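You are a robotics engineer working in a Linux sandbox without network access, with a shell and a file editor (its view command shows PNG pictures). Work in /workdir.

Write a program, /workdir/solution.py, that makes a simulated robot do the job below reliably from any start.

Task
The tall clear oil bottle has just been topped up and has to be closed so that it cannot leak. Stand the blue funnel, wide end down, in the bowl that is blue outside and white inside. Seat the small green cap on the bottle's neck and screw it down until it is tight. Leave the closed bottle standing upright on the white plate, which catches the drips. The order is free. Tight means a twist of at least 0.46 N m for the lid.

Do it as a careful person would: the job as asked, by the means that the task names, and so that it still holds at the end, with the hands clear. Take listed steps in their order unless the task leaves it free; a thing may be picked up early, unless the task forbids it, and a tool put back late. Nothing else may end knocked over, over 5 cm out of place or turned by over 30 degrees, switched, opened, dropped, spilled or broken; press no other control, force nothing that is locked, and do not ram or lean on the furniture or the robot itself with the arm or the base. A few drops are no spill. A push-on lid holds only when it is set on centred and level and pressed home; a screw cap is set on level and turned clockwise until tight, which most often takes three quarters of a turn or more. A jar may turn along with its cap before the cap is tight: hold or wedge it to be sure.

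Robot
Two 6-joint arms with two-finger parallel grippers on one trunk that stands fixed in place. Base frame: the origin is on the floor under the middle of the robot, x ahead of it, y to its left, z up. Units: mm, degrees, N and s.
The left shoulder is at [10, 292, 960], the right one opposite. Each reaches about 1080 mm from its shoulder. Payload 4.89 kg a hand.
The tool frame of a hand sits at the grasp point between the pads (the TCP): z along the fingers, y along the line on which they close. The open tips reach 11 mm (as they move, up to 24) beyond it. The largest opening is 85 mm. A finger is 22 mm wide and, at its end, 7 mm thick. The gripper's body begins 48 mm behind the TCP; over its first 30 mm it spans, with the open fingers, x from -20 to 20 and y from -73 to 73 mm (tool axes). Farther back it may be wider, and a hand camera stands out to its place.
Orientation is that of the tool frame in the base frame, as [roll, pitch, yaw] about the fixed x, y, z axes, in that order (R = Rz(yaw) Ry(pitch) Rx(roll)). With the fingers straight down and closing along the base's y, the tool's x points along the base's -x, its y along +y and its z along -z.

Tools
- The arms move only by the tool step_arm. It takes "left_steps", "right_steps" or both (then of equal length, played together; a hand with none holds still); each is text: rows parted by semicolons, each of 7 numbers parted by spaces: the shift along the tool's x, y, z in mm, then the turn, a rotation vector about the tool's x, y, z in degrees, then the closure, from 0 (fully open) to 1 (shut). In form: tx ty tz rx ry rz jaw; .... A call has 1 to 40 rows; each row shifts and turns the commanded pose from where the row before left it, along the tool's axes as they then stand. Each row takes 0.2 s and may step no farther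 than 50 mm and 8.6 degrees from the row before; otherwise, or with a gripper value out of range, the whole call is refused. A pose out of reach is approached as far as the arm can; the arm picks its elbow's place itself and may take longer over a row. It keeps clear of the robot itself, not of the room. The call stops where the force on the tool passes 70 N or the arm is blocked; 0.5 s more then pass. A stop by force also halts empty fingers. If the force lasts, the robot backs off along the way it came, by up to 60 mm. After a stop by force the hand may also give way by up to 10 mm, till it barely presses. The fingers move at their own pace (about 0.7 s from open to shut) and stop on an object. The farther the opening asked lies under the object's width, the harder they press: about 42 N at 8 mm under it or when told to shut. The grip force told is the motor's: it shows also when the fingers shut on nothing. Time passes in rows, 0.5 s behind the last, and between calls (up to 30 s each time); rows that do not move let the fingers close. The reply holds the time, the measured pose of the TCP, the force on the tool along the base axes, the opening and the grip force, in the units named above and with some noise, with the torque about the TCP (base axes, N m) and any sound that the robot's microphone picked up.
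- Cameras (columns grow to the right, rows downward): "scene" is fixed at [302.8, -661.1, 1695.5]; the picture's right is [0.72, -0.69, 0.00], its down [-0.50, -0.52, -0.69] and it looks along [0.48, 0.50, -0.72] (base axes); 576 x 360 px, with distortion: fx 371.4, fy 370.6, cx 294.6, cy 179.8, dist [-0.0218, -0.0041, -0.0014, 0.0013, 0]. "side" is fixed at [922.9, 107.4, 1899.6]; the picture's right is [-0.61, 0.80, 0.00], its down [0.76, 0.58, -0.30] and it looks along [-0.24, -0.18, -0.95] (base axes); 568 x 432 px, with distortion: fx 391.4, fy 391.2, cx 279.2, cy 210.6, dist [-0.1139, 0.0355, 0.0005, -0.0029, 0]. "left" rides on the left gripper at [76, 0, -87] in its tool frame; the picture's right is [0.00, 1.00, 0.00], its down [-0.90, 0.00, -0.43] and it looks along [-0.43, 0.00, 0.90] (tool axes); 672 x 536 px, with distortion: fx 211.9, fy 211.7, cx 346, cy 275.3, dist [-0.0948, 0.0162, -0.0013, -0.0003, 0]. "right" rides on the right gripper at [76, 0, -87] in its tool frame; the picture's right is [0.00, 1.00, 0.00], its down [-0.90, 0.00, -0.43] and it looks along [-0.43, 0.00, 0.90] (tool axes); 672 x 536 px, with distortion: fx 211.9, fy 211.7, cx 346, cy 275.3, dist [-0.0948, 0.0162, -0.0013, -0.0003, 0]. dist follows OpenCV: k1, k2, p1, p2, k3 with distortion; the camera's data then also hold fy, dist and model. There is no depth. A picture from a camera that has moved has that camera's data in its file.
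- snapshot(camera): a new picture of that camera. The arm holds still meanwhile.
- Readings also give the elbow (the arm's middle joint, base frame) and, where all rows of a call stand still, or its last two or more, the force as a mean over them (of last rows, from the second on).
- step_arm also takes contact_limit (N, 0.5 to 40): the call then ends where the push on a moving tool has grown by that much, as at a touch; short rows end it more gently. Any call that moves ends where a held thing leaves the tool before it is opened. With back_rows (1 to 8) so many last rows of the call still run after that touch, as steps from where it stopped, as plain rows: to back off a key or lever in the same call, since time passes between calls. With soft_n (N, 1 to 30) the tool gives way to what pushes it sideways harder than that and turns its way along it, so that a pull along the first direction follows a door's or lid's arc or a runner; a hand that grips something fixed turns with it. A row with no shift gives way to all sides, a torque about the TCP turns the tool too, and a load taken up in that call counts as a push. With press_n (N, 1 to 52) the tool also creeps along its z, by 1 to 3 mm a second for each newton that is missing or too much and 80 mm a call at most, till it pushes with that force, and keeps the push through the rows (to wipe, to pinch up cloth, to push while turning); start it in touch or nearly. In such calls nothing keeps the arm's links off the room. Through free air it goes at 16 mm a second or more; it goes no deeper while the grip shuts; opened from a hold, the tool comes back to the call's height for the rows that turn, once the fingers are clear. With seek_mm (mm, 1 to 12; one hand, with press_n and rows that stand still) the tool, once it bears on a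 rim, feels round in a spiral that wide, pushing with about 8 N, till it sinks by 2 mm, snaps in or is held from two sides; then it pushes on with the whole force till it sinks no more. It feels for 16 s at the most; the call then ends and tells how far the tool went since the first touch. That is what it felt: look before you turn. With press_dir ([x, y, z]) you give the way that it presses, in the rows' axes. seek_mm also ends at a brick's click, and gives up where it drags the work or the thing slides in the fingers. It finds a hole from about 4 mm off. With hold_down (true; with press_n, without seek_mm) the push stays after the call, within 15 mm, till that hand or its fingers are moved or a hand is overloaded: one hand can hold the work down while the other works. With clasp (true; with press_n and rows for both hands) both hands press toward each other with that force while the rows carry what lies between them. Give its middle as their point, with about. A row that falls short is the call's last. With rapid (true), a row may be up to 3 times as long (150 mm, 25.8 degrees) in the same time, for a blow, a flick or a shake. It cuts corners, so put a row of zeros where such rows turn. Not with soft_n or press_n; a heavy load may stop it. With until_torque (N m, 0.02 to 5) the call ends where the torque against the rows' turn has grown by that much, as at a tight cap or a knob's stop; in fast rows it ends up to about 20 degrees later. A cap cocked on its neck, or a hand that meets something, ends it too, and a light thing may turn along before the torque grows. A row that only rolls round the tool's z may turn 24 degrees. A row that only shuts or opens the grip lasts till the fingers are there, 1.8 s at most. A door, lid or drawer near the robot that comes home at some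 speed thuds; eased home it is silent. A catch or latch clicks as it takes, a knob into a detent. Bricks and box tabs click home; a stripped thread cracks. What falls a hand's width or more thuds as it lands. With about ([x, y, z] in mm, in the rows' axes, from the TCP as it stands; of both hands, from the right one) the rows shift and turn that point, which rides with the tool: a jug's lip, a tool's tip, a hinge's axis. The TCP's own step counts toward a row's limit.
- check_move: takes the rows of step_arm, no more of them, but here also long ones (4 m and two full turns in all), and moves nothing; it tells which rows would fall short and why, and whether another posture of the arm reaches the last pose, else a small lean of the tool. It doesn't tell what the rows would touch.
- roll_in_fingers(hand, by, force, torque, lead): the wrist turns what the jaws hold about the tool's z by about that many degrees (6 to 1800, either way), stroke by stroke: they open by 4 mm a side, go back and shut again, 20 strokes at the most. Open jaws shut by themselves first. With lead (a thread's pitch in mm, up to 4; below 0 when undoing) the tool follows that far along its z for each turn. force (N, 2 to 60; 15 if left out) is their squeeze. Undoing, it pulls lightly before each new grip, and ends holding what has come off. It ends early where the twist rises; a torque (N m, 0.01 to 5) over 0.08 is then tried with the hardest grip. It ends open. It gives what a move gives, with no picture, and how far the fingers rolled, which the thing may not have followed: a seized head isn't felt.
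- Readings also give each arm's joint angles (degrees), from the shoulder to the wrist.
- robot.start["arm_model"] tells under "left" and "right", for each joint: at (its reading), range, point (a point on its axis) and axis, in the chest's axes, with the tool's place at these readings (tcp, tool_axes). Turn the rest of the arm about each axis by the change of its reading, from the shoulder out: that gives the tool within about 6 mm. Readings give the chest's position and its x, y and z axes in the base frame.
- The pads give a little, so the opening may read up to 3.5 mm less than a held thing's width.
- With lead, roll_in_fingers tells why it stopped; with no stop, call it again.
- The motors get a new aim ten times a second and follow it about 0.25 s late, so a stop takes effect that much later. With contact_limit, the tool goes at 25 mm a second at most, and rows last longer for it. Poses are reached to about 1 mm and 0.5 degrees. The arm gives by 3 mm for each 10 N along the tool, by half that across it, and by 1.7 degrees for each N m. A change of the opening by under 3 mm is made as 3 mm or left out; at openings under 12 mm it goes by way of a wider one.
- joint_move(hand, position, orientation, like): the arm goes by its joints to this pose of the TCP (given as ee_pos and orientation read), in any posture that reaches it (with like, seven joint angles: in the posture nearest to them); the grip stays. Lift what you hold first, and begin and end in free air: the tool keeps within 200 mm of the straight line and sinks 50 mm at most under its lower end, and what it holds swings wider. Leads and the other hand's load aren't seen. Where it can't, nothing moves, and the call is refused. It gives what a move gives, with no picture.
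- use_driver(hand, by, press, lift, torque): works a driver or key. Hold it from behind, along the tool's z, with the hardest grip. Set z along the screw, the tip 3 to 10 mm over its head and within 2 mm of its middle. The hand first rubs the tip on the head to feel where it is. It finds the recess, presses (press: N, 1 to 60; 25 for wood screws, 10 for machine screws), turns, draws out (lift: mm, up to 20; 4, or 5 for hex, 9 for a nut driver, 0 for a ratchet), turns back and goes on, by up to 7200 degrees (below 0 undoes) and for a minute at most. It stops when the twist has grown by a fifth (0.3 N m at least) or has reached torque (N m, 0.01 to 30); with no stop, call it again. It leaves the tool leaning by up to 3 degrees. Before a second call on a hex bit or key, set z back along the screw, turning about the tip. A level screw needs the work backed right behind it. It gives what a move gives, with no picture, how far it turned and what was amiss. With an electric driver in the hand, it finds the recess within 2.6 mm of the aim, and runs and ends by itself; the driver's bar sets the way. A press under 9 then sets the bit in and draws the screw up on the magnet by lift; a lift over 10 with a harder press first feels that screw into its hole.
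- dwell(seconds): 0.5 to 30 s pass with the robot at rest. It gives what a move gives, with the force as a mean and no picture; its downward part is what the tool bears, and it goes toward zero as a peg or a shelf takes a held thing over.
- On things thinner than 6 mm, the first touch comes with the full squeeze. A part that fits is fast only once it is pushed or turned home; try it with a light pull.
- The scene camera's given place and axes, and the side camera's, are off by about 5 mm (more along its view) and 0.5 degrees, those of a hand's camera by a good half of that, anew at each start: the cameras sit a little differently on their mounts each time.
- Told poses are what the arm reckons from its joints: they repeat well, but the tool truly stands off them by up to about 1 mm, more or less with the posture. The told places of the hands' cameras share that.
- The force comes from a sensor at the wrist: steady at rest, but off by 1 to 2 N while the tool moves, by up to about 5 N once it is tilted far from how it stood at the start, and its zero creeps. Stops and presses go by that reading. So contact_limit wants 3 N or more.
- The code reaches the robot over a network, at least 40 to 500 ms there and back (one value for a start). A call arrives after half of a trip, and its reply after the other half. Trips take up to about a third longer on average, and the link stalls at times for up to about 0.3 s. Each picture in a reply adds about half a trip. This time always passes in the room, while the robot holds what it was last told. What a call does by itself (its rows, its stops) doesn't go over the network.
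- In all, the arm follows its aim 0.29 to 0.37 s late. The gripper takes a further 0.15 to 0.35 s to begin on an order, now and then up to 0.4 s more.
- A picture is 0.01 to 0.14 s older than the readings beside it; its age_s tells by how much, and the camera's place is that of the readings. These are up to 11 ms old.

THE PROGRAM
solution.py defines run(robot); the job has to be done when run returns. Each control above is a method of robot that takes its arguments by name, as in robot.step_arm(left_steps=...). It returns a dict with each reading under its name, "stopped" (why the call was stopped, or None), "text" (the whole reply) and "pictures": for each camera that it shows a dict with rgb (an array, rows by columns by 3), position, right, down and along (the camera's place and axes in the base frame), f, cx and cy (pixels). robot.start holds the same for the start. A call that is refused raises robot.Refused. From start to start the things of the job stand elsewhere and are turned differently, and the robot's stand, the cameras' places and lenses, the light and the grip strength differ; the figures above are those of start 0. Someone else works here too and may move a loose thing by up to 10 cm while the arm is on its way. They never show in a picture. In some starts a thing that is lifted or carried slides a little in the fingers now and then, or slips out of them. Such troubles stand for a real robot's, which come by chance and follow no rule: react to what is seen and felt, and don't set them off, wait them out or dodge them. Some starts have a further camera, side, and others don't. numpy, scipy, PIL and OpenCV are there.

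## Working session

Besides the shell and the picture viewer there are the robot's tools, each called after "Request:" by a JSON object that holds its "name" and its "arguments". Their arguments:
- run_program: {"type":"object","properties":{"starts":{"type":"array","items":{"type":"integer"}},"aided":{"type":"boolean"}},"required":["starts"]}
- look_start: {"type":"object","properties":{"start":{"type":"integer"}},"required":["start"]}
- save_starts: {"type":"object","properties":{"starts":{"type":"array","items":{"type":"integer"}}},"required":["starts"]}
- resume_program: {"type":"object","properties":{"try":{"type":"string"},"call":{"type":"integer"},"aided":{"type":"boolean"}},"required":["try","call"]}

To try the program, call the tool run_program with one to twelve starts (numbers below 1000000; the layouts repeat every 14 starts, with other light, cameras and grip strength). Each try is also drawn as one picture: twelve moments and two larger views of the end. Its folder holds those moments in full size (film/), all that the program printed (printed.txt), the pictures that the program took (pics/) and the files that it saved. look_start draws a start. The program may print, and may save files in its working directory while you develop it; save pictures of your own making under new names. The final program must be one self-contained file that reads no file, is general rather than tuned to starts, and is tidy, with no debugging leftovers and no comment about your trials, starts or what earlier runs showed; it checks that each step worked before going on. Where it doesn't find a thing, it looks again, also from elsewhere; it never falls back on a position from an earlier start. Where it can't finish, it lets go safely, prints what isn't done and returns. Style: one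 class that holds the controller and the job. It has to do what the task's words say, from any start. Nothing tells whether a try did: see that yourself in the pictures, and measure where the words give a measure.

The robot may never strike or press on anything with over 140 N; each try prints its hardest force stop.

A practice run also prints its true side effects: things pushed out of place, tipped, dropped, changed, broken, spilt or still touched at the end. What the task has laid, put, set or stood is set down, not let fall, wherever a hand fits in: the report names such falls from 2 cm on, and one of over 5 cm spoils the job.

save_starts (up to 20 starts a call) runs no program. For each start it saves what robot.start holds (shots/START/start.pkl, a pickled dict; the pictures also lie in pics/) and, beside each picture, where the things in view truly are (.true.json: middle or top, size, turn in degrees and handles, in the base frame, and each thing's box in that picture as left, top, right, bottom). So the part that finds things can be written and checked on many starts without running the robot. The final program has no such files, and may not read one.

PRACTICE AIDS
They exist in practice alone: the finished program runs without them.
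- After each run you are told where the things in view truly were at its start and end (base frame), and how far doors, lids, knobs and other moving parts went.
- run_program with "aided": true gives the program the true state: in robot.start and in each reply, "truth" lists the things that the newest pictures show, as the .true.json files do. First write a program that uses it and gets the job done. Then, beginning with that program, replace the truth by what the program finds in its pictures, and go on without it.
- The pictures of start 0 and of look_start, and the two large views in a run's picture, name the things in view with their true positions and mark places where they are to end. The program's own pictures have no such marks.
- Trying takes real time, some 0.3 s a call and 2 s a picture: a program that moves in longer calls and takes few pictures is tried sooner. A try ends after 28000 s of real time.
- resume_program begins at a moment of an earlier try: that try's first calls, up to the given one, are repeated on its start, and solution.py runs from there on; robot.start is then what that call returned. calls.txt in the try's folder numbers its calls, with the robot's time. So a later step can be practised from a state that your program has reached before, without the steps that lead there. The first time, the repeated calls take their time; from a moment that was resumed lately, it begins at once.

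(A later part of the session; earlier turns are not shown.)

```bash
cd /workdir && ls && cat src/00_head.py src/10_arm.py src/20_see.py
```

```text
__pycache__
dev
pics
runs
shots
solution.py
src
start0
"""Stand the funnel in the bowl, screw the cap on the oil bottle and stand it on the plate.

A pose is [x, y, z, heading, pitch]: the place of the TCP, the compass direction of the
fingers and how far they point below the horizon. The jaws always close along a level line.
The place of a thing is the middle of its foot. Units are mm, degrees, N and N m.
"""
from itertools import product

import cv2
import numpy as np
from scipy.ndimage import map_coordinates
from scipy.optimize import least_squares
from scipy.spatial.transform import Rotation

HANDS = ("left", "right")
UP = np.array([0.0, 0.0, 1.0])
OPEN = 85.0
CAMERA = (76.0, 0.0, -87.0)  # a hand camera's nominal place, in the tool's axes
TABLE_HEIGHT = 750.0  # of a usual table; the true one is seen and then felt
FARTHEST = 1080.0  # no arm reaches a thing farther ahead
LOOKOUTS = (
    {"left": (560, 230, 1230, -10, 62), "right": (560, -260, 1230, 5, 62)},
    {"left": (700, 330, 1170, -30, 65), "right": (700, -340, 1170, 25, 65)},
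    {"left": (640, 130, 1170, 0, 80), "right": (640, -170, 1170, 0, 80)},
)

# What a camera sees of each thing: its colour, and circles as (height, radius).
LOOKS = {
    "funnel": ("blue", ((1, 57.5), (70, 8))),
    "bowl": ("white", ((67, 74.3),)),
    "filled": ("white or blue", ((10, 45), (40, 66), (68, 75))),
    "plate": ("white", ((19, 100),)),
    "cap": ("green", ((0, 18.3), (17, 18.3))),
    "bottle": ("yellow", ((5, 42), (130, 42))),
    "closed": ("green", ((252, 18), (276, 18.3))),
}
SURE = {"plate": 0.5, "bowl": 0.5, "bottle": 0.1, "funnel": 0.6, "cap": 0.6}  # least match
# The room that each thing takes: upright cylinders as (bottom, top, radius).
BULK = {
    "funnel": ((0, 12, 78), (12, 70, 48), (70, 125, 10)),
    "bowl": ((0, 68, 76),),
    "plate": ((0, 20, 100),),
    "cap": ((0, 18, 19),),
    "bottle": ((0, 195, 47), (195, 235, 38), (235, 278, 20)),
}
FOOT = {"funnel": 57, "bowl": 27, "plate": 58, "cap": 18, "bottle": 40}

SPOUT = 105  # heights above a thing's foot
SHOULDER = 220
RING = 253
NECK = 262
MOUTH = 273
CLOSED_CAP = 259
FUNNEL_SEAT = 58  # the funnel's foot above the table when it stands in the bowl
PLATE_FLOOR = 6
RING_RADIUS = 17.3
TAB_RADIUS = 68
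TAB_SHIFT = 9  # the funnel's axis from the bowl's, away from the tab
STANDOFF = 100
TIPS_AT_40 = 22.3
CAP_GRIP = 24.5
CAP_LOOK = 90
NECK_LOOK = 362
WIDTHS = {"spout": (9, 27), "neck": (25, 41), "shoulder": (50, 78), "cap": (32, 40)}
TWIST_PER_DEGREE = 0.042
TIGHT = 0.46
TIGHTEN_TO = 0.65


class Job:
    """The controller of the two arms and the job that they do."""

    def __init__(self, robot):
        self.robot = robot
        self.state = robot.start
        self.opening = {hand: OPEN for hand in HANDS}
        self.heading = {hand: 0.0 for hand in HANDS}
        self.load = {hand: None for hand in HANDS}
        self.chain = {hand: self.read_chain(hand) for hand in HANDS}
        self.mount = {hand: np.array(CAMERA) for hand in HANDS}
        self.calibrated = set()
        self.table = TABLE_HEIGHT
        self.table_felt = False
        self.table_span = None
        self.at = {}
        self.missing = list(BULK)
        self.glimpses = []
        self.cap_on_neck = False
        self.tight = False

    # ---------------------------------------------------------------- the arms' geometry

    def read_chain(self, hand):
        model = self.robot.start["arm_model"][hand]
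        chest = np.array(self.robot.start["chest position"], float)
        real = np.linalg.norm(model["axis"], axis=1) > 0.5
        axes = np.array(model["axis"], float)[real]
        return {
            "real": real,
            "at": np.array(model["at"], float)[real],
            "range": np.array(model["range"], float)[real],
            "points": np.array(model["point"], float)[real] + chest,
            "axes": axes / np.linalg.norm(axes, axis=1, keepdims=True),
            "tcp": np.array(model["tcp"], float) + chest,
            "frame": Rotation.from_matrix(np.array(model["tool_axes"], float).T).as_matrix(),
        }

    @staticmethod
    def frame(pose):
        heading, pitch = np.radians(pose[3:5])
        ch, sh, cp, sp = np.cos(heading), np.sin(heading), np.cos(pitch), np.sin(pitch)
        return np.array([[-ch * sp, -sh, ch * cp], [-sh * sp, ch, sh * cp], [-cp, 0.0, -sp]])

    @staticmethod
    def shifted(pose, by):
        return np.r_[pose[:3] + by, pose[3:]]

    def backed(self, pose, distance):
        return self.shifted(pose, -distance * self.frame(pose)[:, 2])

    def joints(self, hand):
        return np.array(self.state[hand + "_joint angles"], float)[self.chain[hand]["real"]]

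    def tool(self, hand):
        turn = Rotation.from_euler("xyz", self.state[hand + "_orientation"], degrees=True)
        return np.array(self.state[hand + "_ee_pos"], float), turn.as_matrix()

    def pose(self, hand):
        place, frame = self.tool(hand)
        heading = np.degrees(np.arctan2(-frame[0, 1], frame[1, 1]))
        heading += 360 * round((self.heading[hand] - heading) / 360)
        return np.r_[place, heading, np.degrees(np.arctan2(-frame[2, 2], -frame[2, 0]))]

    def bearing(self, hand, place):
        """The heading from the arm's base to a place."""
        dx, dy = place[:2] - self.chain[hand]["points"][0, :2]
        return np.degrees(np.arctan2(dy, dx))

    def forward(self, hand, angles):
        """The TCP, the tool's frame and the joints' points and axes at these angles."""
        chain = self.chain[hand]
        turns = Rotation.from_rotvec(chain["axes"] * np.radians(angles - chain["at"])[:, None])
        frame, shift, points, axes = np.eye(3), np.zeros(3), [], []
        for point, axis, turn in zip(chain["points"], chain["axes"], turns.as_matrix()):
            points.append(frame @ point + shift)
            axes.append(frame @ axis)
            shift = shift + frame @ (point - turn @ point)
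            frame = frame @ turn
        return frame @ chain["tcp"] + shift, frame @ chain["frame"], np.array(points), np.array(axes)

    def solve(self, hand, pose, angles):
        """Joint angles for a pose, clear of limits and of a stretched arm, or None."""
        low, high = (self.chain[hand]["range"] + [4, -4]).T.copy()
        low[2], low[4], high[4] = 14, 25, 155
        goal = self.frame(pose)
        for _ in range(25):
            tcp, frame, points, axes = self.forward(hand, angles)
            error = np.r_[pose[:3] - tcp, 300 * Rotation.from_matrix(goal @ frame.T).as_rotvec()]
            if np.linalg.norm(error) < 1:
                return angles
            jacobian = np.vstack([np.cross(axes, tcp - points).T, 300 * axes.T])
            step = np.degrees(jacobian.T @ np.linalg.solve(jacobian @ jacobian.T + 25 * np.eye(6), error))
            angles = np.clip(angles + step * min(1, 25 / np.abs(step).max()), low, high)
        return None

    # ---------------------------------------------------------------- keeping clear of things

    def arm_bulk(self, hand, angles, opening):
        """The forearm, wrist and hand as upright cylinders (x, y, bottom, top, radius)."""
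        tcp, frame, (_, _, elbow, wrist, knee, flange), _ = self.forward(hand, angles)
        along, outward = frame[:, 2], (wrist - knee) / np.linalg.norm(wrist - knee)
        links = ((elbow, wrist, 50, 7), (wrist + 15 * outward, knee, 46, 4),
                 (knee, flange - 100 * along, 46, 3), (flange - 115 * along, tcp - 95 * along, 42, 5))
        balls = [(*point, radius) for a, b, radius, n in links for point in np.linspace(a, b, n)]
        parts = [(76, 0, -87, 28), (0, 0, -66, 26)]
        for side in (-1, 1):
            parts += [(0, side * (opening / 4 + 32), -58, 21), (0, side * (opening / 2 + 10), -22, 15),
                      (0, side * (opening / 2 + 2), 8, 11)]
        balls += [(*(tcp + frame @ part[:3]), part[3]) for part in np.array(parts, float)]
        x, y, z, radius = np.array(balls).T
        return np.c_[x, y, z - radius, z + radius, radius]

    @staticmethod
    def bulk(thing, place):
        return np.array([(*place[:2], place[2] + low, place[2] + high, radius)
                         for low, high, radius in BULK[thing]], float)

    @staticmethod
    def gap(these, those):
        """The least distance between two sets of upright cylinders."""
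        a, b = these[:, None], those[None]
        across = np.linalg.norm(a[..., :2] - b[..., :2], axis=2) - a[..., 4] - b[..., 4]
        return np.maximum(across, np.maximum(a[..., 2] - b[..., 3], b[..., 2] - a[..., 3])).min()

    def obstacles(self, hand, without=(), places=None):
        other = HANDS[1 - HANDS.index(hand)]
        things = [self.bulk(thing, place) for thing, place in {**self.at, **(places or {})}.items()
                  if thing not in without and not (thing == "cap" and self.cap_on_neck)]
        return np.vstack(things + [self.arm_bulk(other, self.joints(other), self.opening[other])])

    def clearance(self, hand, poses, obstacles, opening=OPEN, load=None, angles=None):
        """The least room along straight lines through the poses; -inf if out of reach.

        A load is (thing, its place from the TCP). The wall is taken to begin close beyond
        the plate, since the table ends there.
        """
        wall = min(self.at["plate"][1] - 195 if "plate" in self.at else 0, -640)
        angles = self.chain[hand]["at"] if angles is None else angles
        least = np.inf
        for pose in [poses[0]] + self.between(poses, 25, 12):
            angles = self.solve(hand, pose, angles)
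            if angles is None:
                return -np.inf
            arm = self.arm_bulk(hand, angles, opening)
            least = min(least, self.gap(arm, obstacles), (arm[:, 1] - arm[:, 4]).min() - wall,
                        arm[:-8, 2].min() - self.table)
            if load:
                least = min(least, self.gap(self.bulk(load[0], pose[:3] + load[1]), obstacles))
            if least < 0:
                break
        return least

    # ---------------------------------------------------------------- moving

    @staticmethod
    def between(poses, step, turn, eased=False):
        """The poses along straight lines, at most step mm and turn degrees apart."""
        path = []
        for a, b in zip(poses[:-1], poses[1:]):
            rows = max(np.linalg.norm((b - a)[:3]) / step, np.linalg.norm((b - a)[3:]) / turn)
            count = max(1, int(np.ceil(rows * (1.5 if eased else 1))))
            shares = np.arange(1, count + 1) / count
            path += [a + share * (b - a) for share in (shares ** 2 * (3 - 2 * shares) if eased else shares)]
        return path

    def play(self, hand, shifts, **options):
        """Run rows of shifts and turns at the hand's present opening; tell why they stopped."""
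        closure = 1 - self.opening[hand] / OPEN
        text = ";".join(" ".join(f"{value:.3f}" for value in (*row, closure)) for row in shifts)
        self.state = self.robot.step_arm(**{hand + "_steps": text}, **options)
        return self.state["stopped"]

    def rest(self, hand, rows=2, **options):
        return self.play(hand, np.zeros((rows, 6)), **options)

    def follow(self, hand, poses, step, eased=False, **options):
        """Go along straight lines through the poses; tell why the hand stopped early."""
        path = self.between([self.pose(hand)] + [np.array(pose, float) for pose in poses], step, 7.5, eased)
        place, frame = self.tool(hand)
        for first in range(0, len(path), 40):
            rows = []
            for pose in path[first:first + 40]:
                goal = self.frame(pose)
                turn = Rotation.from_matrix(frame.T @ goal).as_rotvec(degrees=True)
                rows.append(np.r_[frame.T @ (pose[:3] - place), turn])
                place, frame = pose[:3], goal
            before = self.heading[hand]
            stopped = self.play(hand, rows, **options)
            self.heading[hand] = (before + pose[3]) / 2 if stopped else pose[3]
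            if stopped:
                return stopped
        return None

    def move(self, hand, *poses, step=35, eased=False, **options):
        """Go through the poses and make sure that the hand has arrived."""
        stopped = self.follow(hand, poses, step, eased, **options)
        if stopped:
            raise RuntimeError(f"the {hand} hand {stopped}")
        if np.linalg.norm(self.tool(hand)[0] - poses[-1][:3]) > 8:
            raise RuntimeError(f"the {hand} hand fell short of its aim")

    def settle(self, hand, pose):
        """Arrive as exactly as the arm can."""
        for _ in range(3):
            self.move(hand, pose, step=12)
            if np.linalg.norm(self.tool(hand)[0][:2] - pose[:2]) < 0.6:
                return

    def travel(self, hand, goal, without=()):
        """Go to a pose by the first route that is clear, with whatever the hand carries."""
        here, goal, load = self.pose(hand), np.array(goal, float), self.load[hand]
        obstacles = self.obstacles(hand, (*without, *(load[:1] if load else ())))
        high = max(self.table + MOUTH + 70 - (load[1][2] if load else 0), goal[2])
        lifted, above = (np.r_[pose[:2], max(pose[2], high), pose[3:]] for pose in (here, goal))
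        routes = [[goal], [lifted, goal], [above, goal], [lifted, above, goal]]
        if not load:
            hub = np.r_[LOOKOUTS[0][hand][:2], high, (here[3:] + goal[3:]) / 2]
            routes += [[hub, goal], [hub, above, goal], [lifted, hub, goal], [lifted, hub, above, goal],
                       [self.backed(here, 80), hub, self.backed(goal, 80), goal]]
        rooms = []
        for route in routes:
            rooms.append(self.clearance(hand, [here] + route, obstacles, self.opening[hand], load,
                                        self.joints(hand)))
            if rooms[-1] > 25:
                break
        if max(rooms) < 0:
            raise RuntimeError(f"the {hand} hand finds no clear way")
        self.move(hand, *routes[int(np.argmax(rooms))], step=28 if load else 40, eased=bool(load))

    def set_jaws(self, hand, opening):
        self.opening[hand] = opening
        self.rest(hand)
        return self.state[hand + "_grip_width"]

    # ---------------------------------------------------------------- seeing

    def look(self, camera):
        view = self.develop(self.robot.snapshot(camera=camera)["pictures"][camera])
        if camera in HANDS:
            tcp, frame = self.tool(camera)
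            view["position"] = tcp + frame @ self.mount[camera]
        return view

    @staticmethod
    def develop(picture):
        """A picture with maps of how surely each pixel has one of the things' colours."""
        r, g, b = cv2.GaussianBlur(picture["rgb"].astype(np.float32), (0, 0), 0.7).transpose(2, 0, 1)
        least = np.minimum(np.minimum(r, g), b)
        green = (g - np.maximum(r, b)) / (g + 25)
        thin = np.clip(green, -0.04, 0.15)
        ramps = {
            "blue": ((b - np.maximum(r, g)) / (b + 20), 0.05, 0.25),
            "green": (green, 0.01, 0.13),
            "yellow": ((np.minimum(r, 1.3 * g) - b) / (r + 20), 0.42, 0.62),
            "white": (least / np.percentile(least, 99), 0.35, 0.65),
        }
        view = {name: np.clip((values - low) / (high - low), 0, 1).astype(np.float32)
                for name, (values, low, high) in ramps.items()}
        view["white or blue"] = np.minimum(view["white"] + view["blue"], 1)
        ridge = cv2.GaussianBlur(thin, (0, 0), 0.6) - cv2.GaussianBlur(thin, (0, 0), 3.5)
        view["ring"] = np.tanh(ridge / 0.04)
        return {**picture, **view}

    @staticmethod
    def project(view, points):
        local = (points - view["position"]) @ np.array([view["right"], view["down"], view["along"]]).T
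        depth = np.maximum(local[..., 2], 1e-3)
        x, y = np.clip(local[..., 0] / depth, -3, 3), np.clip(local[..., 1] / depth, -3, 3)
        k1, k2, p1, p2, k3 = view.get("dist", np.zeros(5))
        r2 = x * x + y * y
        bend = 1 + r2 * (k1 + r2 * (k2 + r2 * k3))
        u = x * bend + 2 * p1 * x * y + p2 * (r2 + 2 * x * x)
        v = y * bend + 2 * p2 * x * y + p1 * (r2 + 2 * y * y)
        return np.stack([view["f"] * u + view["cx"], view.get("fy", view["f"]) * v + view["cy"]], -1)

    @staticmethod
    def sample(image, pixels):
        return map_coordinates(image, [pixels[..., 1], pixels[..., 0]], order=1)

    @staticmethod
    def circle(height, radius, count):
        angles = np.linspace(0, 2 * np.pi, count, endpoint=False)
        return np.c_[radius * np.cos(angles), radius * np.sin(angles), np.full(count, height)]

    @staticmethod
    def grid(middle, reach, step):
        offsets = np.arange(-round(reach / step), round(reach / step) + 1) * step
        dx, dy = np.meshgrid(offsets, offsets)
        return middle + np.c_[dx.ravel(), dy.ravel(), np.zeros(dx.size)]

    def cloud(self, thing):
        return np.vstack([self.circle(height, radius, 48) for height, radius in LOOKS[thing][1]])

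    def outline(self, view, cloud, count):
        """Points of a convex body that lie evenly along its outline, their pixels and normals."""
        pixels = self.project(view, cloud)
        hull = cv2.convexHull(pixels.astype(np.float32), returnPoints=False).ravel()
        hull = np.r_[hull, hull[0]]
        run = np.r_[0, np.cumsum(np.linalg.norm(np.diff(pixels[hull], axis=0), axis=1))]
        stops = np.linspace(0, run[-1], count, endpoint=False)
        points = np.column_stack([np.interp(stops, run, values) for values in cloud[hull].T])
        pixels = self.project(view, points)
        normals = (np.roll(pixels, -1, 0) - np.roll(pixels, 1, 0))[:, ::-1] * [1, -1]
        return points, pixels, normals / (np.linalg.norm(normals, axis=1, keepdims=True) + 1e-9)

    def match(self, thing, view, places, slack):
        """For each place, the share of the outline with the thing's colour inside and not outside."""
        image, cloud = view[LOOKS[thing][0]], self.cloud(thing)
        inner = cloud.mean(0) + 0.8 * (cloud[::6] - cloud.mean(0))
        filled = self.sample(image, self.project(view, places[:, None] + inner)).mean(1)
        scores = np.zeros(len(places))
        for index in np.flatnonzero(filled > 0.2):
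            _, pixels, normals = self.outline(view, cloud + places[index], 32)
            margin = max(1.5, slack * view["f"] / ((cloud.mean(0) + places[index] - view["position"])
                                                   @ view["along"]))
            inside, outside = self.sample(image, np.stack([pixels - margin * normals, pixels + margin * normals]))
            scores[index] = np.mean(inside * (1 - outside) - 0.3 * outside * (1 - inside))
        return scores

    def search(self, thing, views, middle, reach):
        """The place within reach of the middle where the thing shows best, and how well it shows."""
        step = 6.0 if thing == "cap" else 12.0
        for slack in (step * 0.8, step * 0.5):
            places = self.grid(middle, reach, step)
            places = places[places[:, 0] < max(FARTHEST, middle[0])]
            scores = np.array([self.match(thing, view, places, slack) for view in views])
            best = np.argmax(scores.sum(0))
            middle, reach, step = places[best], step, step / 4
        return middle, scores[:, best].max()

    def fit(self, thing, view, place, doubt=2.0):
        """Fit the thing's outline to the edges in one picture; doubt is that of its height.

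        Gives the place and the share of the outline that lies on an edge.
        """
        image, cloud, level, swell = view[LOOKS[thing][0]], self.cloud(thing), place[2], 0.0
        for span in (7, 4, 3):
            points, pixels, normals = self.outline(view, cloud + place, 96)
            offsets = np.arange(-span, span + 0.01, 0.5) + swell
            profiles = self.sample(image, pixels[:, None] + offsets[:, None] * normals[:, None])
            drops = np.maximum(-np.diff(profiles, axis=1), 0)
            seen = profiles[:, :2].mean(1) - profiles[:, -2:].mean(1) > 0.5
            if seen.sum() < 12:
                return place, 0.0
            edges = (drops @ (offsets[:-1] + 0.25))[seen] / drops.sum(1)[seen]

            def misfit(guess):
                moved = self.project(view, points[seen] + guess[:3]) - pixels[seen]
                return np.r_[(moved * normals[seen]).sum(1) + guess[3] - edges,
                             3 * (place[2] + guess[2] - level) / doubt, 3 * guess[3] / 0.6]

            result = least_squares(misfit, np.zeros(4), loss="soft_l1", f_scale=0.7)
            place, swell = place + result.x[:3], result.x[3]
        return place, np.sum(np.abs(result.fun[:-2]) < 1.2) / 96

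    def find_ring(self, view, place, reach):
        """The bottle's place by the green ring on its neck, and how well the ring shows."""
        ring = self.circle(RING, RING_RADIUS, 48)
        for step in (1.5, 0.2):
            places = self.grid(place, reach, step)
            scores = self.sample(view["ring"], self.project(view, places[:, None] + ring)).mean(1)
            place, reach = places[np.argmax(scores)], 2.0
        return place, scores.max()

    def find_tab(self, sightings):
        """The direction of the funnel's tab, from pairs of a view and the funnel's place in it."""
        around = self.circle(2, TAB_RADIUS, 72)
        blue, weight = np.zeros(72), np.full(72, 0.3)
        for view, place in sightings:
            body = np.vstack([self.cloud("funnel"), self.circle(125, 9, 12)]) + place
            cone, spout = (cv2.convexHull(self.project(view, part).astype(np.float32))
                           for part in (body[:96], body[48:]))
            pixels = self.project(view, around + place)
            free = np.array([max(cv2.pointPolygonTest(hull, tuple(pixel), True) for hull in (cone, spout)) < -2
                             for pixel in pixels])
            blue += free * self.sample(view["blue"], pixels)
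            weight += free
        share = (blue + 0.3 * 0.4) / weight
        band = sum(np.roll(share, k) for k in (-1, 0, 1)) / 3
        score = band - 0.5 * np.minimum(np.roll(band, 4), np.roll(band, -4)) * (band > 0.45)
        score = sum(np.roll(score, k) * (0.05 if k else 1) for k in range(-5, 6))
        return around[np.argmax(score)] / TAB_RADIUS * [1, 1, 0]
```

```bash
cd /workdir && cat src/30_find.py && cat dev/wrap.py dev/build.sh dev/last.sh dev/off.py
```

```text
    # ---------------------------------------------------------------- finding the things

    def find_things(self, views):
        """Search for each thing near where it last was, then all over; tell which were not found."""
        found = {}
        for thing, least in SURE.items():
            areas = [(self.at[thing], 130)] if thing in self.at else []
            for middle, reach in areas + [((780, -30), 720)]:
                place, score = self.search("filled" if thing == "bowl" else thing, views,
                                           np.r_[middle[:2], self.table], reach)
                if score > least:
                    found[thing] = place
                    break
        if "bowl" in found:
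            place, score = self.search("funnel", views, found["bowl"] + FUNNEL_SEAT * UP, 24)
            if score > 0.55:
                found["funnel"] = place
        self.cap_on_neck = False
        if "bottle" in found:
            if "plate" in found and self.apart(found["bottle"], found["plate"]) < 60:
                found["bottle"][2] += PLATE_FLOOR
            place, score = self.search("closed", views, found["bottle"], 30)
            if score > 0.6:
                self.cap_on_neck = True
                found["bottle"], found["cap"] = place, place + CLOSED_CAP * UP
        self.at.update(found)
        self.glimpses = [(view, found["funnel"]) for view in views] if "funnel" in found else []
        return [thing for thing in BULK if thing not in found]

    def survey(self):
        """Find all five things, from further lookouts if need be."""
        views = []
        for lookout in LOOKOUTS:
            for hand in HANDS:
                self.travel(hand, lookout[hand])
            views += [self.look(hand) for hand in HANDS]
            self.missing = self.find_things(views)
            if not self.missing:
                break
        else:
            self.missing = self.find_things(views + [self.look("scene")])
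        self.park()
        corners = [place[:2] + side * FOOT[thing] for thing, place in self.at.items() for side in (-1, 1)]
        corners += [] if self.table_span is None else list(self.table_span)
        if corners:
            self.table_span = np.array([np.min(corners, 0), np.max(corners, 0)])

    def park(self):
        for hand in HANDS:
            self.travel(hand, LOOKOUTS[0][hand])

    @staticmethod
    def apart(a, b):
        return np.linalg.norm(a[..., :2] - b[..., :2], axis=-1)

    def free_spots(self, margin):
        """Places on a grid that are surely on the table, since things were seen all round them."""
        low, high = self.table_span + [[margin], [-margin]]
        spots = self.grid(np.r_[(low + high) / 2, self.table], (high - low).max() / 2, 15.0)
        return spots[np.all((spots[:, :2] >= low) & (spots[:, :2] <= high), axis=1)]

    def feel_table(self):
        """Touch a bare spot of the table with the fingertips to learn its height."""
        hand, spots = "right", self.free_spots(40)
        room = np.min([self.apart(spots, place) - BULK[thing][0][2] for thing, place in self.at.items()], 0)
        for spot in spots[np.argsort(self.apart(spots, self.pose(hand)) - 4 * np.minimum(room, 110))][:60]:
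            low = np.r_[spot + 25 * UP, self.bearing(hand, spot), 90]
            if self.clearance(hand, [self.shifted(low, 60 * UP), low], self.obstacles(hand), 40) > 25:
                break
        else:
            raise RuntimeError("no bare spot of the table is within reach")
        self.opening[hand] = 40
        self.travel(hand, self.shifted(low, 50 * UP))
        touched = self.follow(hand, [self.shifted(low, -70 * UP)], 4, contact_limit=4)
        height = self.pose(hand)[2] - TIPS_AT_40
        self.move(hand, self.shifted(low, 50 * UP))
        if not touched:
            raise RuntimeError("the table was not felt")
        for place in self.at.values():
            place[2] += height - self.table
        self.table, self.table_felt = height, True

    def locate(self, thing, view, reach=130):
        """The place of a thing in one near picture, searched round where it was last seen."""
        if thing == "bottle" and not self.cap_on_neck:
            place, score = self.find_ring(view, self.at[thing], reach)
            sure = score > 0.36
        else:
            shape = "closed" if thing == "bottle" else thing
            rough = self.search("filled" if thing == "bowl" else shape, [view], self.at[thing], reach)[0]
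            place, score = self.fit(shape, view, rough, 0.3)
            sure = score > 0.3
        if not sure:
            raise RuntimeError(f"the {thing} is not where it was")
        return place

    def circle_round(self, hand, thing, poses, doubt):
        """Locate a thing from several poses, apart from the error of the camera's mount.

        Gives the place and that error, in the tool's axes.
        """
        height = RING if thing == "bottle" else LOOKS[thing][1][0][0]
        for _ in range(3):
            rows, seen = [], []
            for pose in poses:
                self.travel(hand, self.shifted(pose, self.at[thing]))
                view = self.look(hand)
                place = self.locate(thing, view)
                if self.apart(place, self.at[thing]) > 25:
                    self.at[thing] = place
                    raise RuntimeError(f"the {thing} has moved")
                ray = place + height * UP - view["position"]
                rows.append(np.c_[np.eye(2), -np.c_[np.eye(2), -ray[:2] / ray[2]] @ self.tool(hand)[1]])
                seen.append(place[:2] - (place[2] - self.at[thing][2]) * ray[:2] / ray[2])
            system = np.vstack(rows + [np.c_[np.zeros((3, 2)), np.eye(3) * 0.4 / doubt]])
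            wanted = np.r_[np.ravel(seen), np.zeros(3)]
            answer = np.linalg.lstsq(system, wanted, rcond=None)[0]
            self.at[thing] = np.r_[answer[:2], self.at[thing][2]]
            if np.abs(system @ answer - wanted).max() < 1.8:
                return answer[2:]
        raise RuntimeError(f"the looks at the {thing} do not agree")

    def calibrate(self, hand):
        """Learn where the hand's camera truly sits by turning it round a thing."""
        things = [thing for thing in ("bowl", "plate", "funnel", "cap") if thing in self.at]
        for thing in sorted(things, key=lambda thing: self.apart(self.at[thing], self.pose(hand))):
            place, top = self.at[thing], BULK[thing][-1][1]
            bearing = self.bearing(hand, place)
            for height, back in ((110, 0), (110, 60), (190, 60), (300, 120)):
                middle = self.backed(np.r_[(top + height) * UP, bearing, 0], back)
                poses = [self.backed(np.r_[top * UP, bearing, 50], height + back / 2)]
                poses += [np.r_[middle[:3], bearing + turn, 90] for turn in (-80, 0, 80)]
                path = [self.shifted(pose, place) for pose in poses]
                if self.clearance(hand, path, self.obstacles(hand)) > 20:
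                    self.opening[hand] = OPEN
                    self.mount[hand] = self.mount[hand] + self.circle_round(hand, thing, poses, 4.0)
                    self.calibrated.add(hand)
                    return
        raise RuntimeError(f"the {hand} hand finds nothing to check its camera on")



import sys, pickle, time, traceback
np.set_printoptions(precision=1, suppress=True, linewidth=200)
NAMES={'funnel':'funnel','bowl':'glaze bowl','plate':'plate','cap':'lid','bottle':'sunflower oil bottle'}
class Dev(Job):
    def __init__(s,robot):
        super().__init__(robot); s.T={}; s.n=0; s.recs=[]
    def say(s,*a):
        with open('log.txt','a') as f: print('%.0f'%s.state['time'],*a,file=f)
    def move(s,hand,*poses,**k):
        a=s.pose(hand)
        try: super().move(hand,*poses,**k)
        except RuntimeError as e: s.say('MOVE FAILED',e,'from',a,'goal',poses[-1],'at',s.pose(hand),s.state[hand+'_ft_force'],s.state['text'][-300:]); raise
    def truth(s,k):
        t=s.T.get(NAMES[k])
        if t is None: return np.full(3,np.nan)
        p=np.array(t.get('centre',t.get('top')),float); p[2]=t['foot_top_z'][0] if 'foot_top_z' in t else 740
        if k=='funnel': a=np.radians(t['yaw']); p[:2]-=10*np.array([np.cos(a),np.sin(a)])
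        return p
    def tr(s,k):
        t=s.T.get(NAMES[k],{}); return f"{k}:{s.truth(k)} yaw {t.get('yaw')} tilt {t.get('tilt')}"
    def look(s,camera):
        r=s.robot.snapshot(camera=camera); s.n+=1
        for t in r.get('truth',[]): s.T[t['name']]=t
        real=s.robot
        class R:
            snapshot=staticmethod(lambda camera: r)
        s.robot=R
        try: v=super().look(camera)
        finally: s.robot=real
        s.recs.append(dict(n=s.n,cam=camera,time=s.state['time'],T={k:dict(t) for k,t in s.T.items()},position=v['position'],tool=s.tool(camera) if camera in HANDS else None,at={k:p.copy() for k,p in s.at.items()},load=dict(s.load),caller=[f.name for f in traceback.extract_stack()[-5:-1]]))
        pickle.dump(s.recs,open('recs.pkl','wb'))
        return v
    def find_things(s,views):
        m=super().find_things(views)
        s.say('survey',' '.join(f'{k}{(v-s.truth(k))[:2] if s.T else v}' for k,v in s.at.items()),'missing',m,'on neck',s.cap_on_neck,'|',s.tr('funnel') if s.T else '', 'bottle tilt',s.T.get(NAMES['bottle'],{}).get('tilt')); return m
    def feel_table(s): super().feel_table(); s.say('table',round(s.table,1))
    def fit(s,*a,**k):
        p,q=super().fit(*a,**k); s.q=q; return p,q
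    def find_ring(s,*a):
        p,q=super().find_ring(*a); s.q=q; return p,q
    def locate(s,thing,view,*a,**k):
        try: p=super().locate(thing,view,*a,**k)
        except RuntimeError: s.say('  locate failed',thing,'q %.2f'%s.q,'look',s.n,s.tr(thing)); raise
        s.say('  locate',thing,p-s.truth(thing) if s.T else p,'q %.2f'%s.q,'look',s.n); return p
    def circle_round(s,hand,thing,*a):
        e=super().circle_round(hand,thing,*a); s.say('round',hand,thing,'err',s.at[thing]-s.truth(thing),'mount',e); return e
    def find_tab(s,g):
        a=super().find_tab(g); s.say('tab %.0f'%np.degrees(np.arctan2(a[1],a[0])),'true',s.T.get('funnel',{}).get('yaw')); return a
    def close_in(s,thing,hand,grasp,o):
        s.say('close_in',thing,hand,grasp); return super().close_in(thing,hand,grasp,o)
    def grip(s,hand,part):
        try: super().grip(hand,part)
        finally: s.say('grip',hand,part,s.state[hand+'_grip_width'],s.state[hand+'_grasp_force'],s.pose(hand))
    def cap_in_hand(s):
        p=super().cap_in_hand(); tcp,R=s.tool('right'); s.say('cap in hand',p,'q %.2f'%s.q,'true',R.T@(s.truth('cap')-tcp),s.T.get('lid',{}).get('tilt')); return p
    def line_up_funnel(s,hand,tab):
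        f=super().line_up_funnel(hand,tab); s.say('lined up; foot err',f-s.truth('funnel'),s.tr('funnel'),s.tr('bowl')); return f
    def touch_down(s,hand,*a):
        r=super().touch_down(hand,*a); s.say('touch',hand,s.pose(hand),bool(r),s.state[hand+'_ft_force']); return r
    def carry_bottle(s,plan,**k):
        s.say('carry',plan[0],plan[1][1],plan[1][2],plan[1][3]); return super().carry_bottle(plan,**k)
    def let_go(s):
        s.say('SETBACK',sys.exc_info()[1],'|',s.load,{h:s.state[h+'_grip_width'] for h in HANDS},[s.tr(k) for k in ('cap','funnel','bottle')]); super().let_go()
    def roll(s,hand,angle,*a,**k):
        r=super().roll(hand,angle,*a,**k); s.say('  roll %.0f'%r,'z',s.state[hand+'_ee_pos'][2],'Mz',s.state[hand+'_wrist_torque'][2],'F',s.state[hand+'_ft_force']); return r
    def play(s,hand,rows,**k):
        r=super().play(hand,rows,**k)
        extra=[l[:170] for l in s.state['text'].split('\n') if not l.startswith(('left_','right_','time','chest','head','left joints','right joints','stops so far')) and 'changed by as much' not in l]
        if extra: s.say('!!',hand,extra)
        if 'press_n' in k and not np.any(rows): s.say('press',k,s.pose(hand),s.state[hand+'_ft_force'])
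        return r
def run(robot):
    t=time.process_time(); Dev(robot).run(); print('cpu %.0f'%(time.process_time()-t))
#!/bin/bash
cd /workdir; cat src/*.py $1 > solution.py; python3 -m py_compile solution.py
#!/bin/bash
d=${2:-$(ls -d /workdir/runs/* | tail -1)}; echo $d
cut -c1-${1:-200} $d/log.txt
import sys,pickle,glob,time,numpy as np,types
np.set_printoptions(precision=1,suppress=True,linewidth=200)
src=''.join(open(f).read() for f in sorted(glob.glob('/workdir/src/*.py')))
S=types.ModuleType('S'); exec(src,S.__dict__)
class Fake:
    def __init__(s,n=0): s.start=pickle.load(open(f'/workdir/shots/{n}/start.pkl','rb'))
J=S.Job(Fake())
import json,cv2,os
def pic(p):
    d=json.load(open(p+'.json')); d={k:(np.array(v) if isinstance(v,list) else v) for k,v in d.items()}
    d['rgb']=cv2.imread(p+'.png')[...,::-1]; return d
NAMES={'funnel':'funnel','bowl':'glaze bowl','plate':'plate','cap':'lid','bottle':'sunflower oil bottle'}
def true(r,k):
    t=r['T'].get(NAMES[k])
    if t is None: return None
    p=np.array(t.get('centre',t.get('top')),float); p[2]=t['foot_top_z'][0] if 'foot_top_z' in t else 740
    if k=='funnel': a=np.radians(t['yaw']); p[:2]-=10*np.array([np.cos(a),np.sin(a)])
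    return p
def recs(run):
    R=pickle.load(open(run+'/recs.pkl','rb')); files=[f[:-4] for f in sorted(glob.glob(run+'/pics/*.png')) if not os.path.basename(f).startswith('000_')]
    for r,f in zip(R,files): r['file']=f
    return R
def view(r):
    v=J.develop(pic(r['file'])); v['position']=r['position']; return v
```

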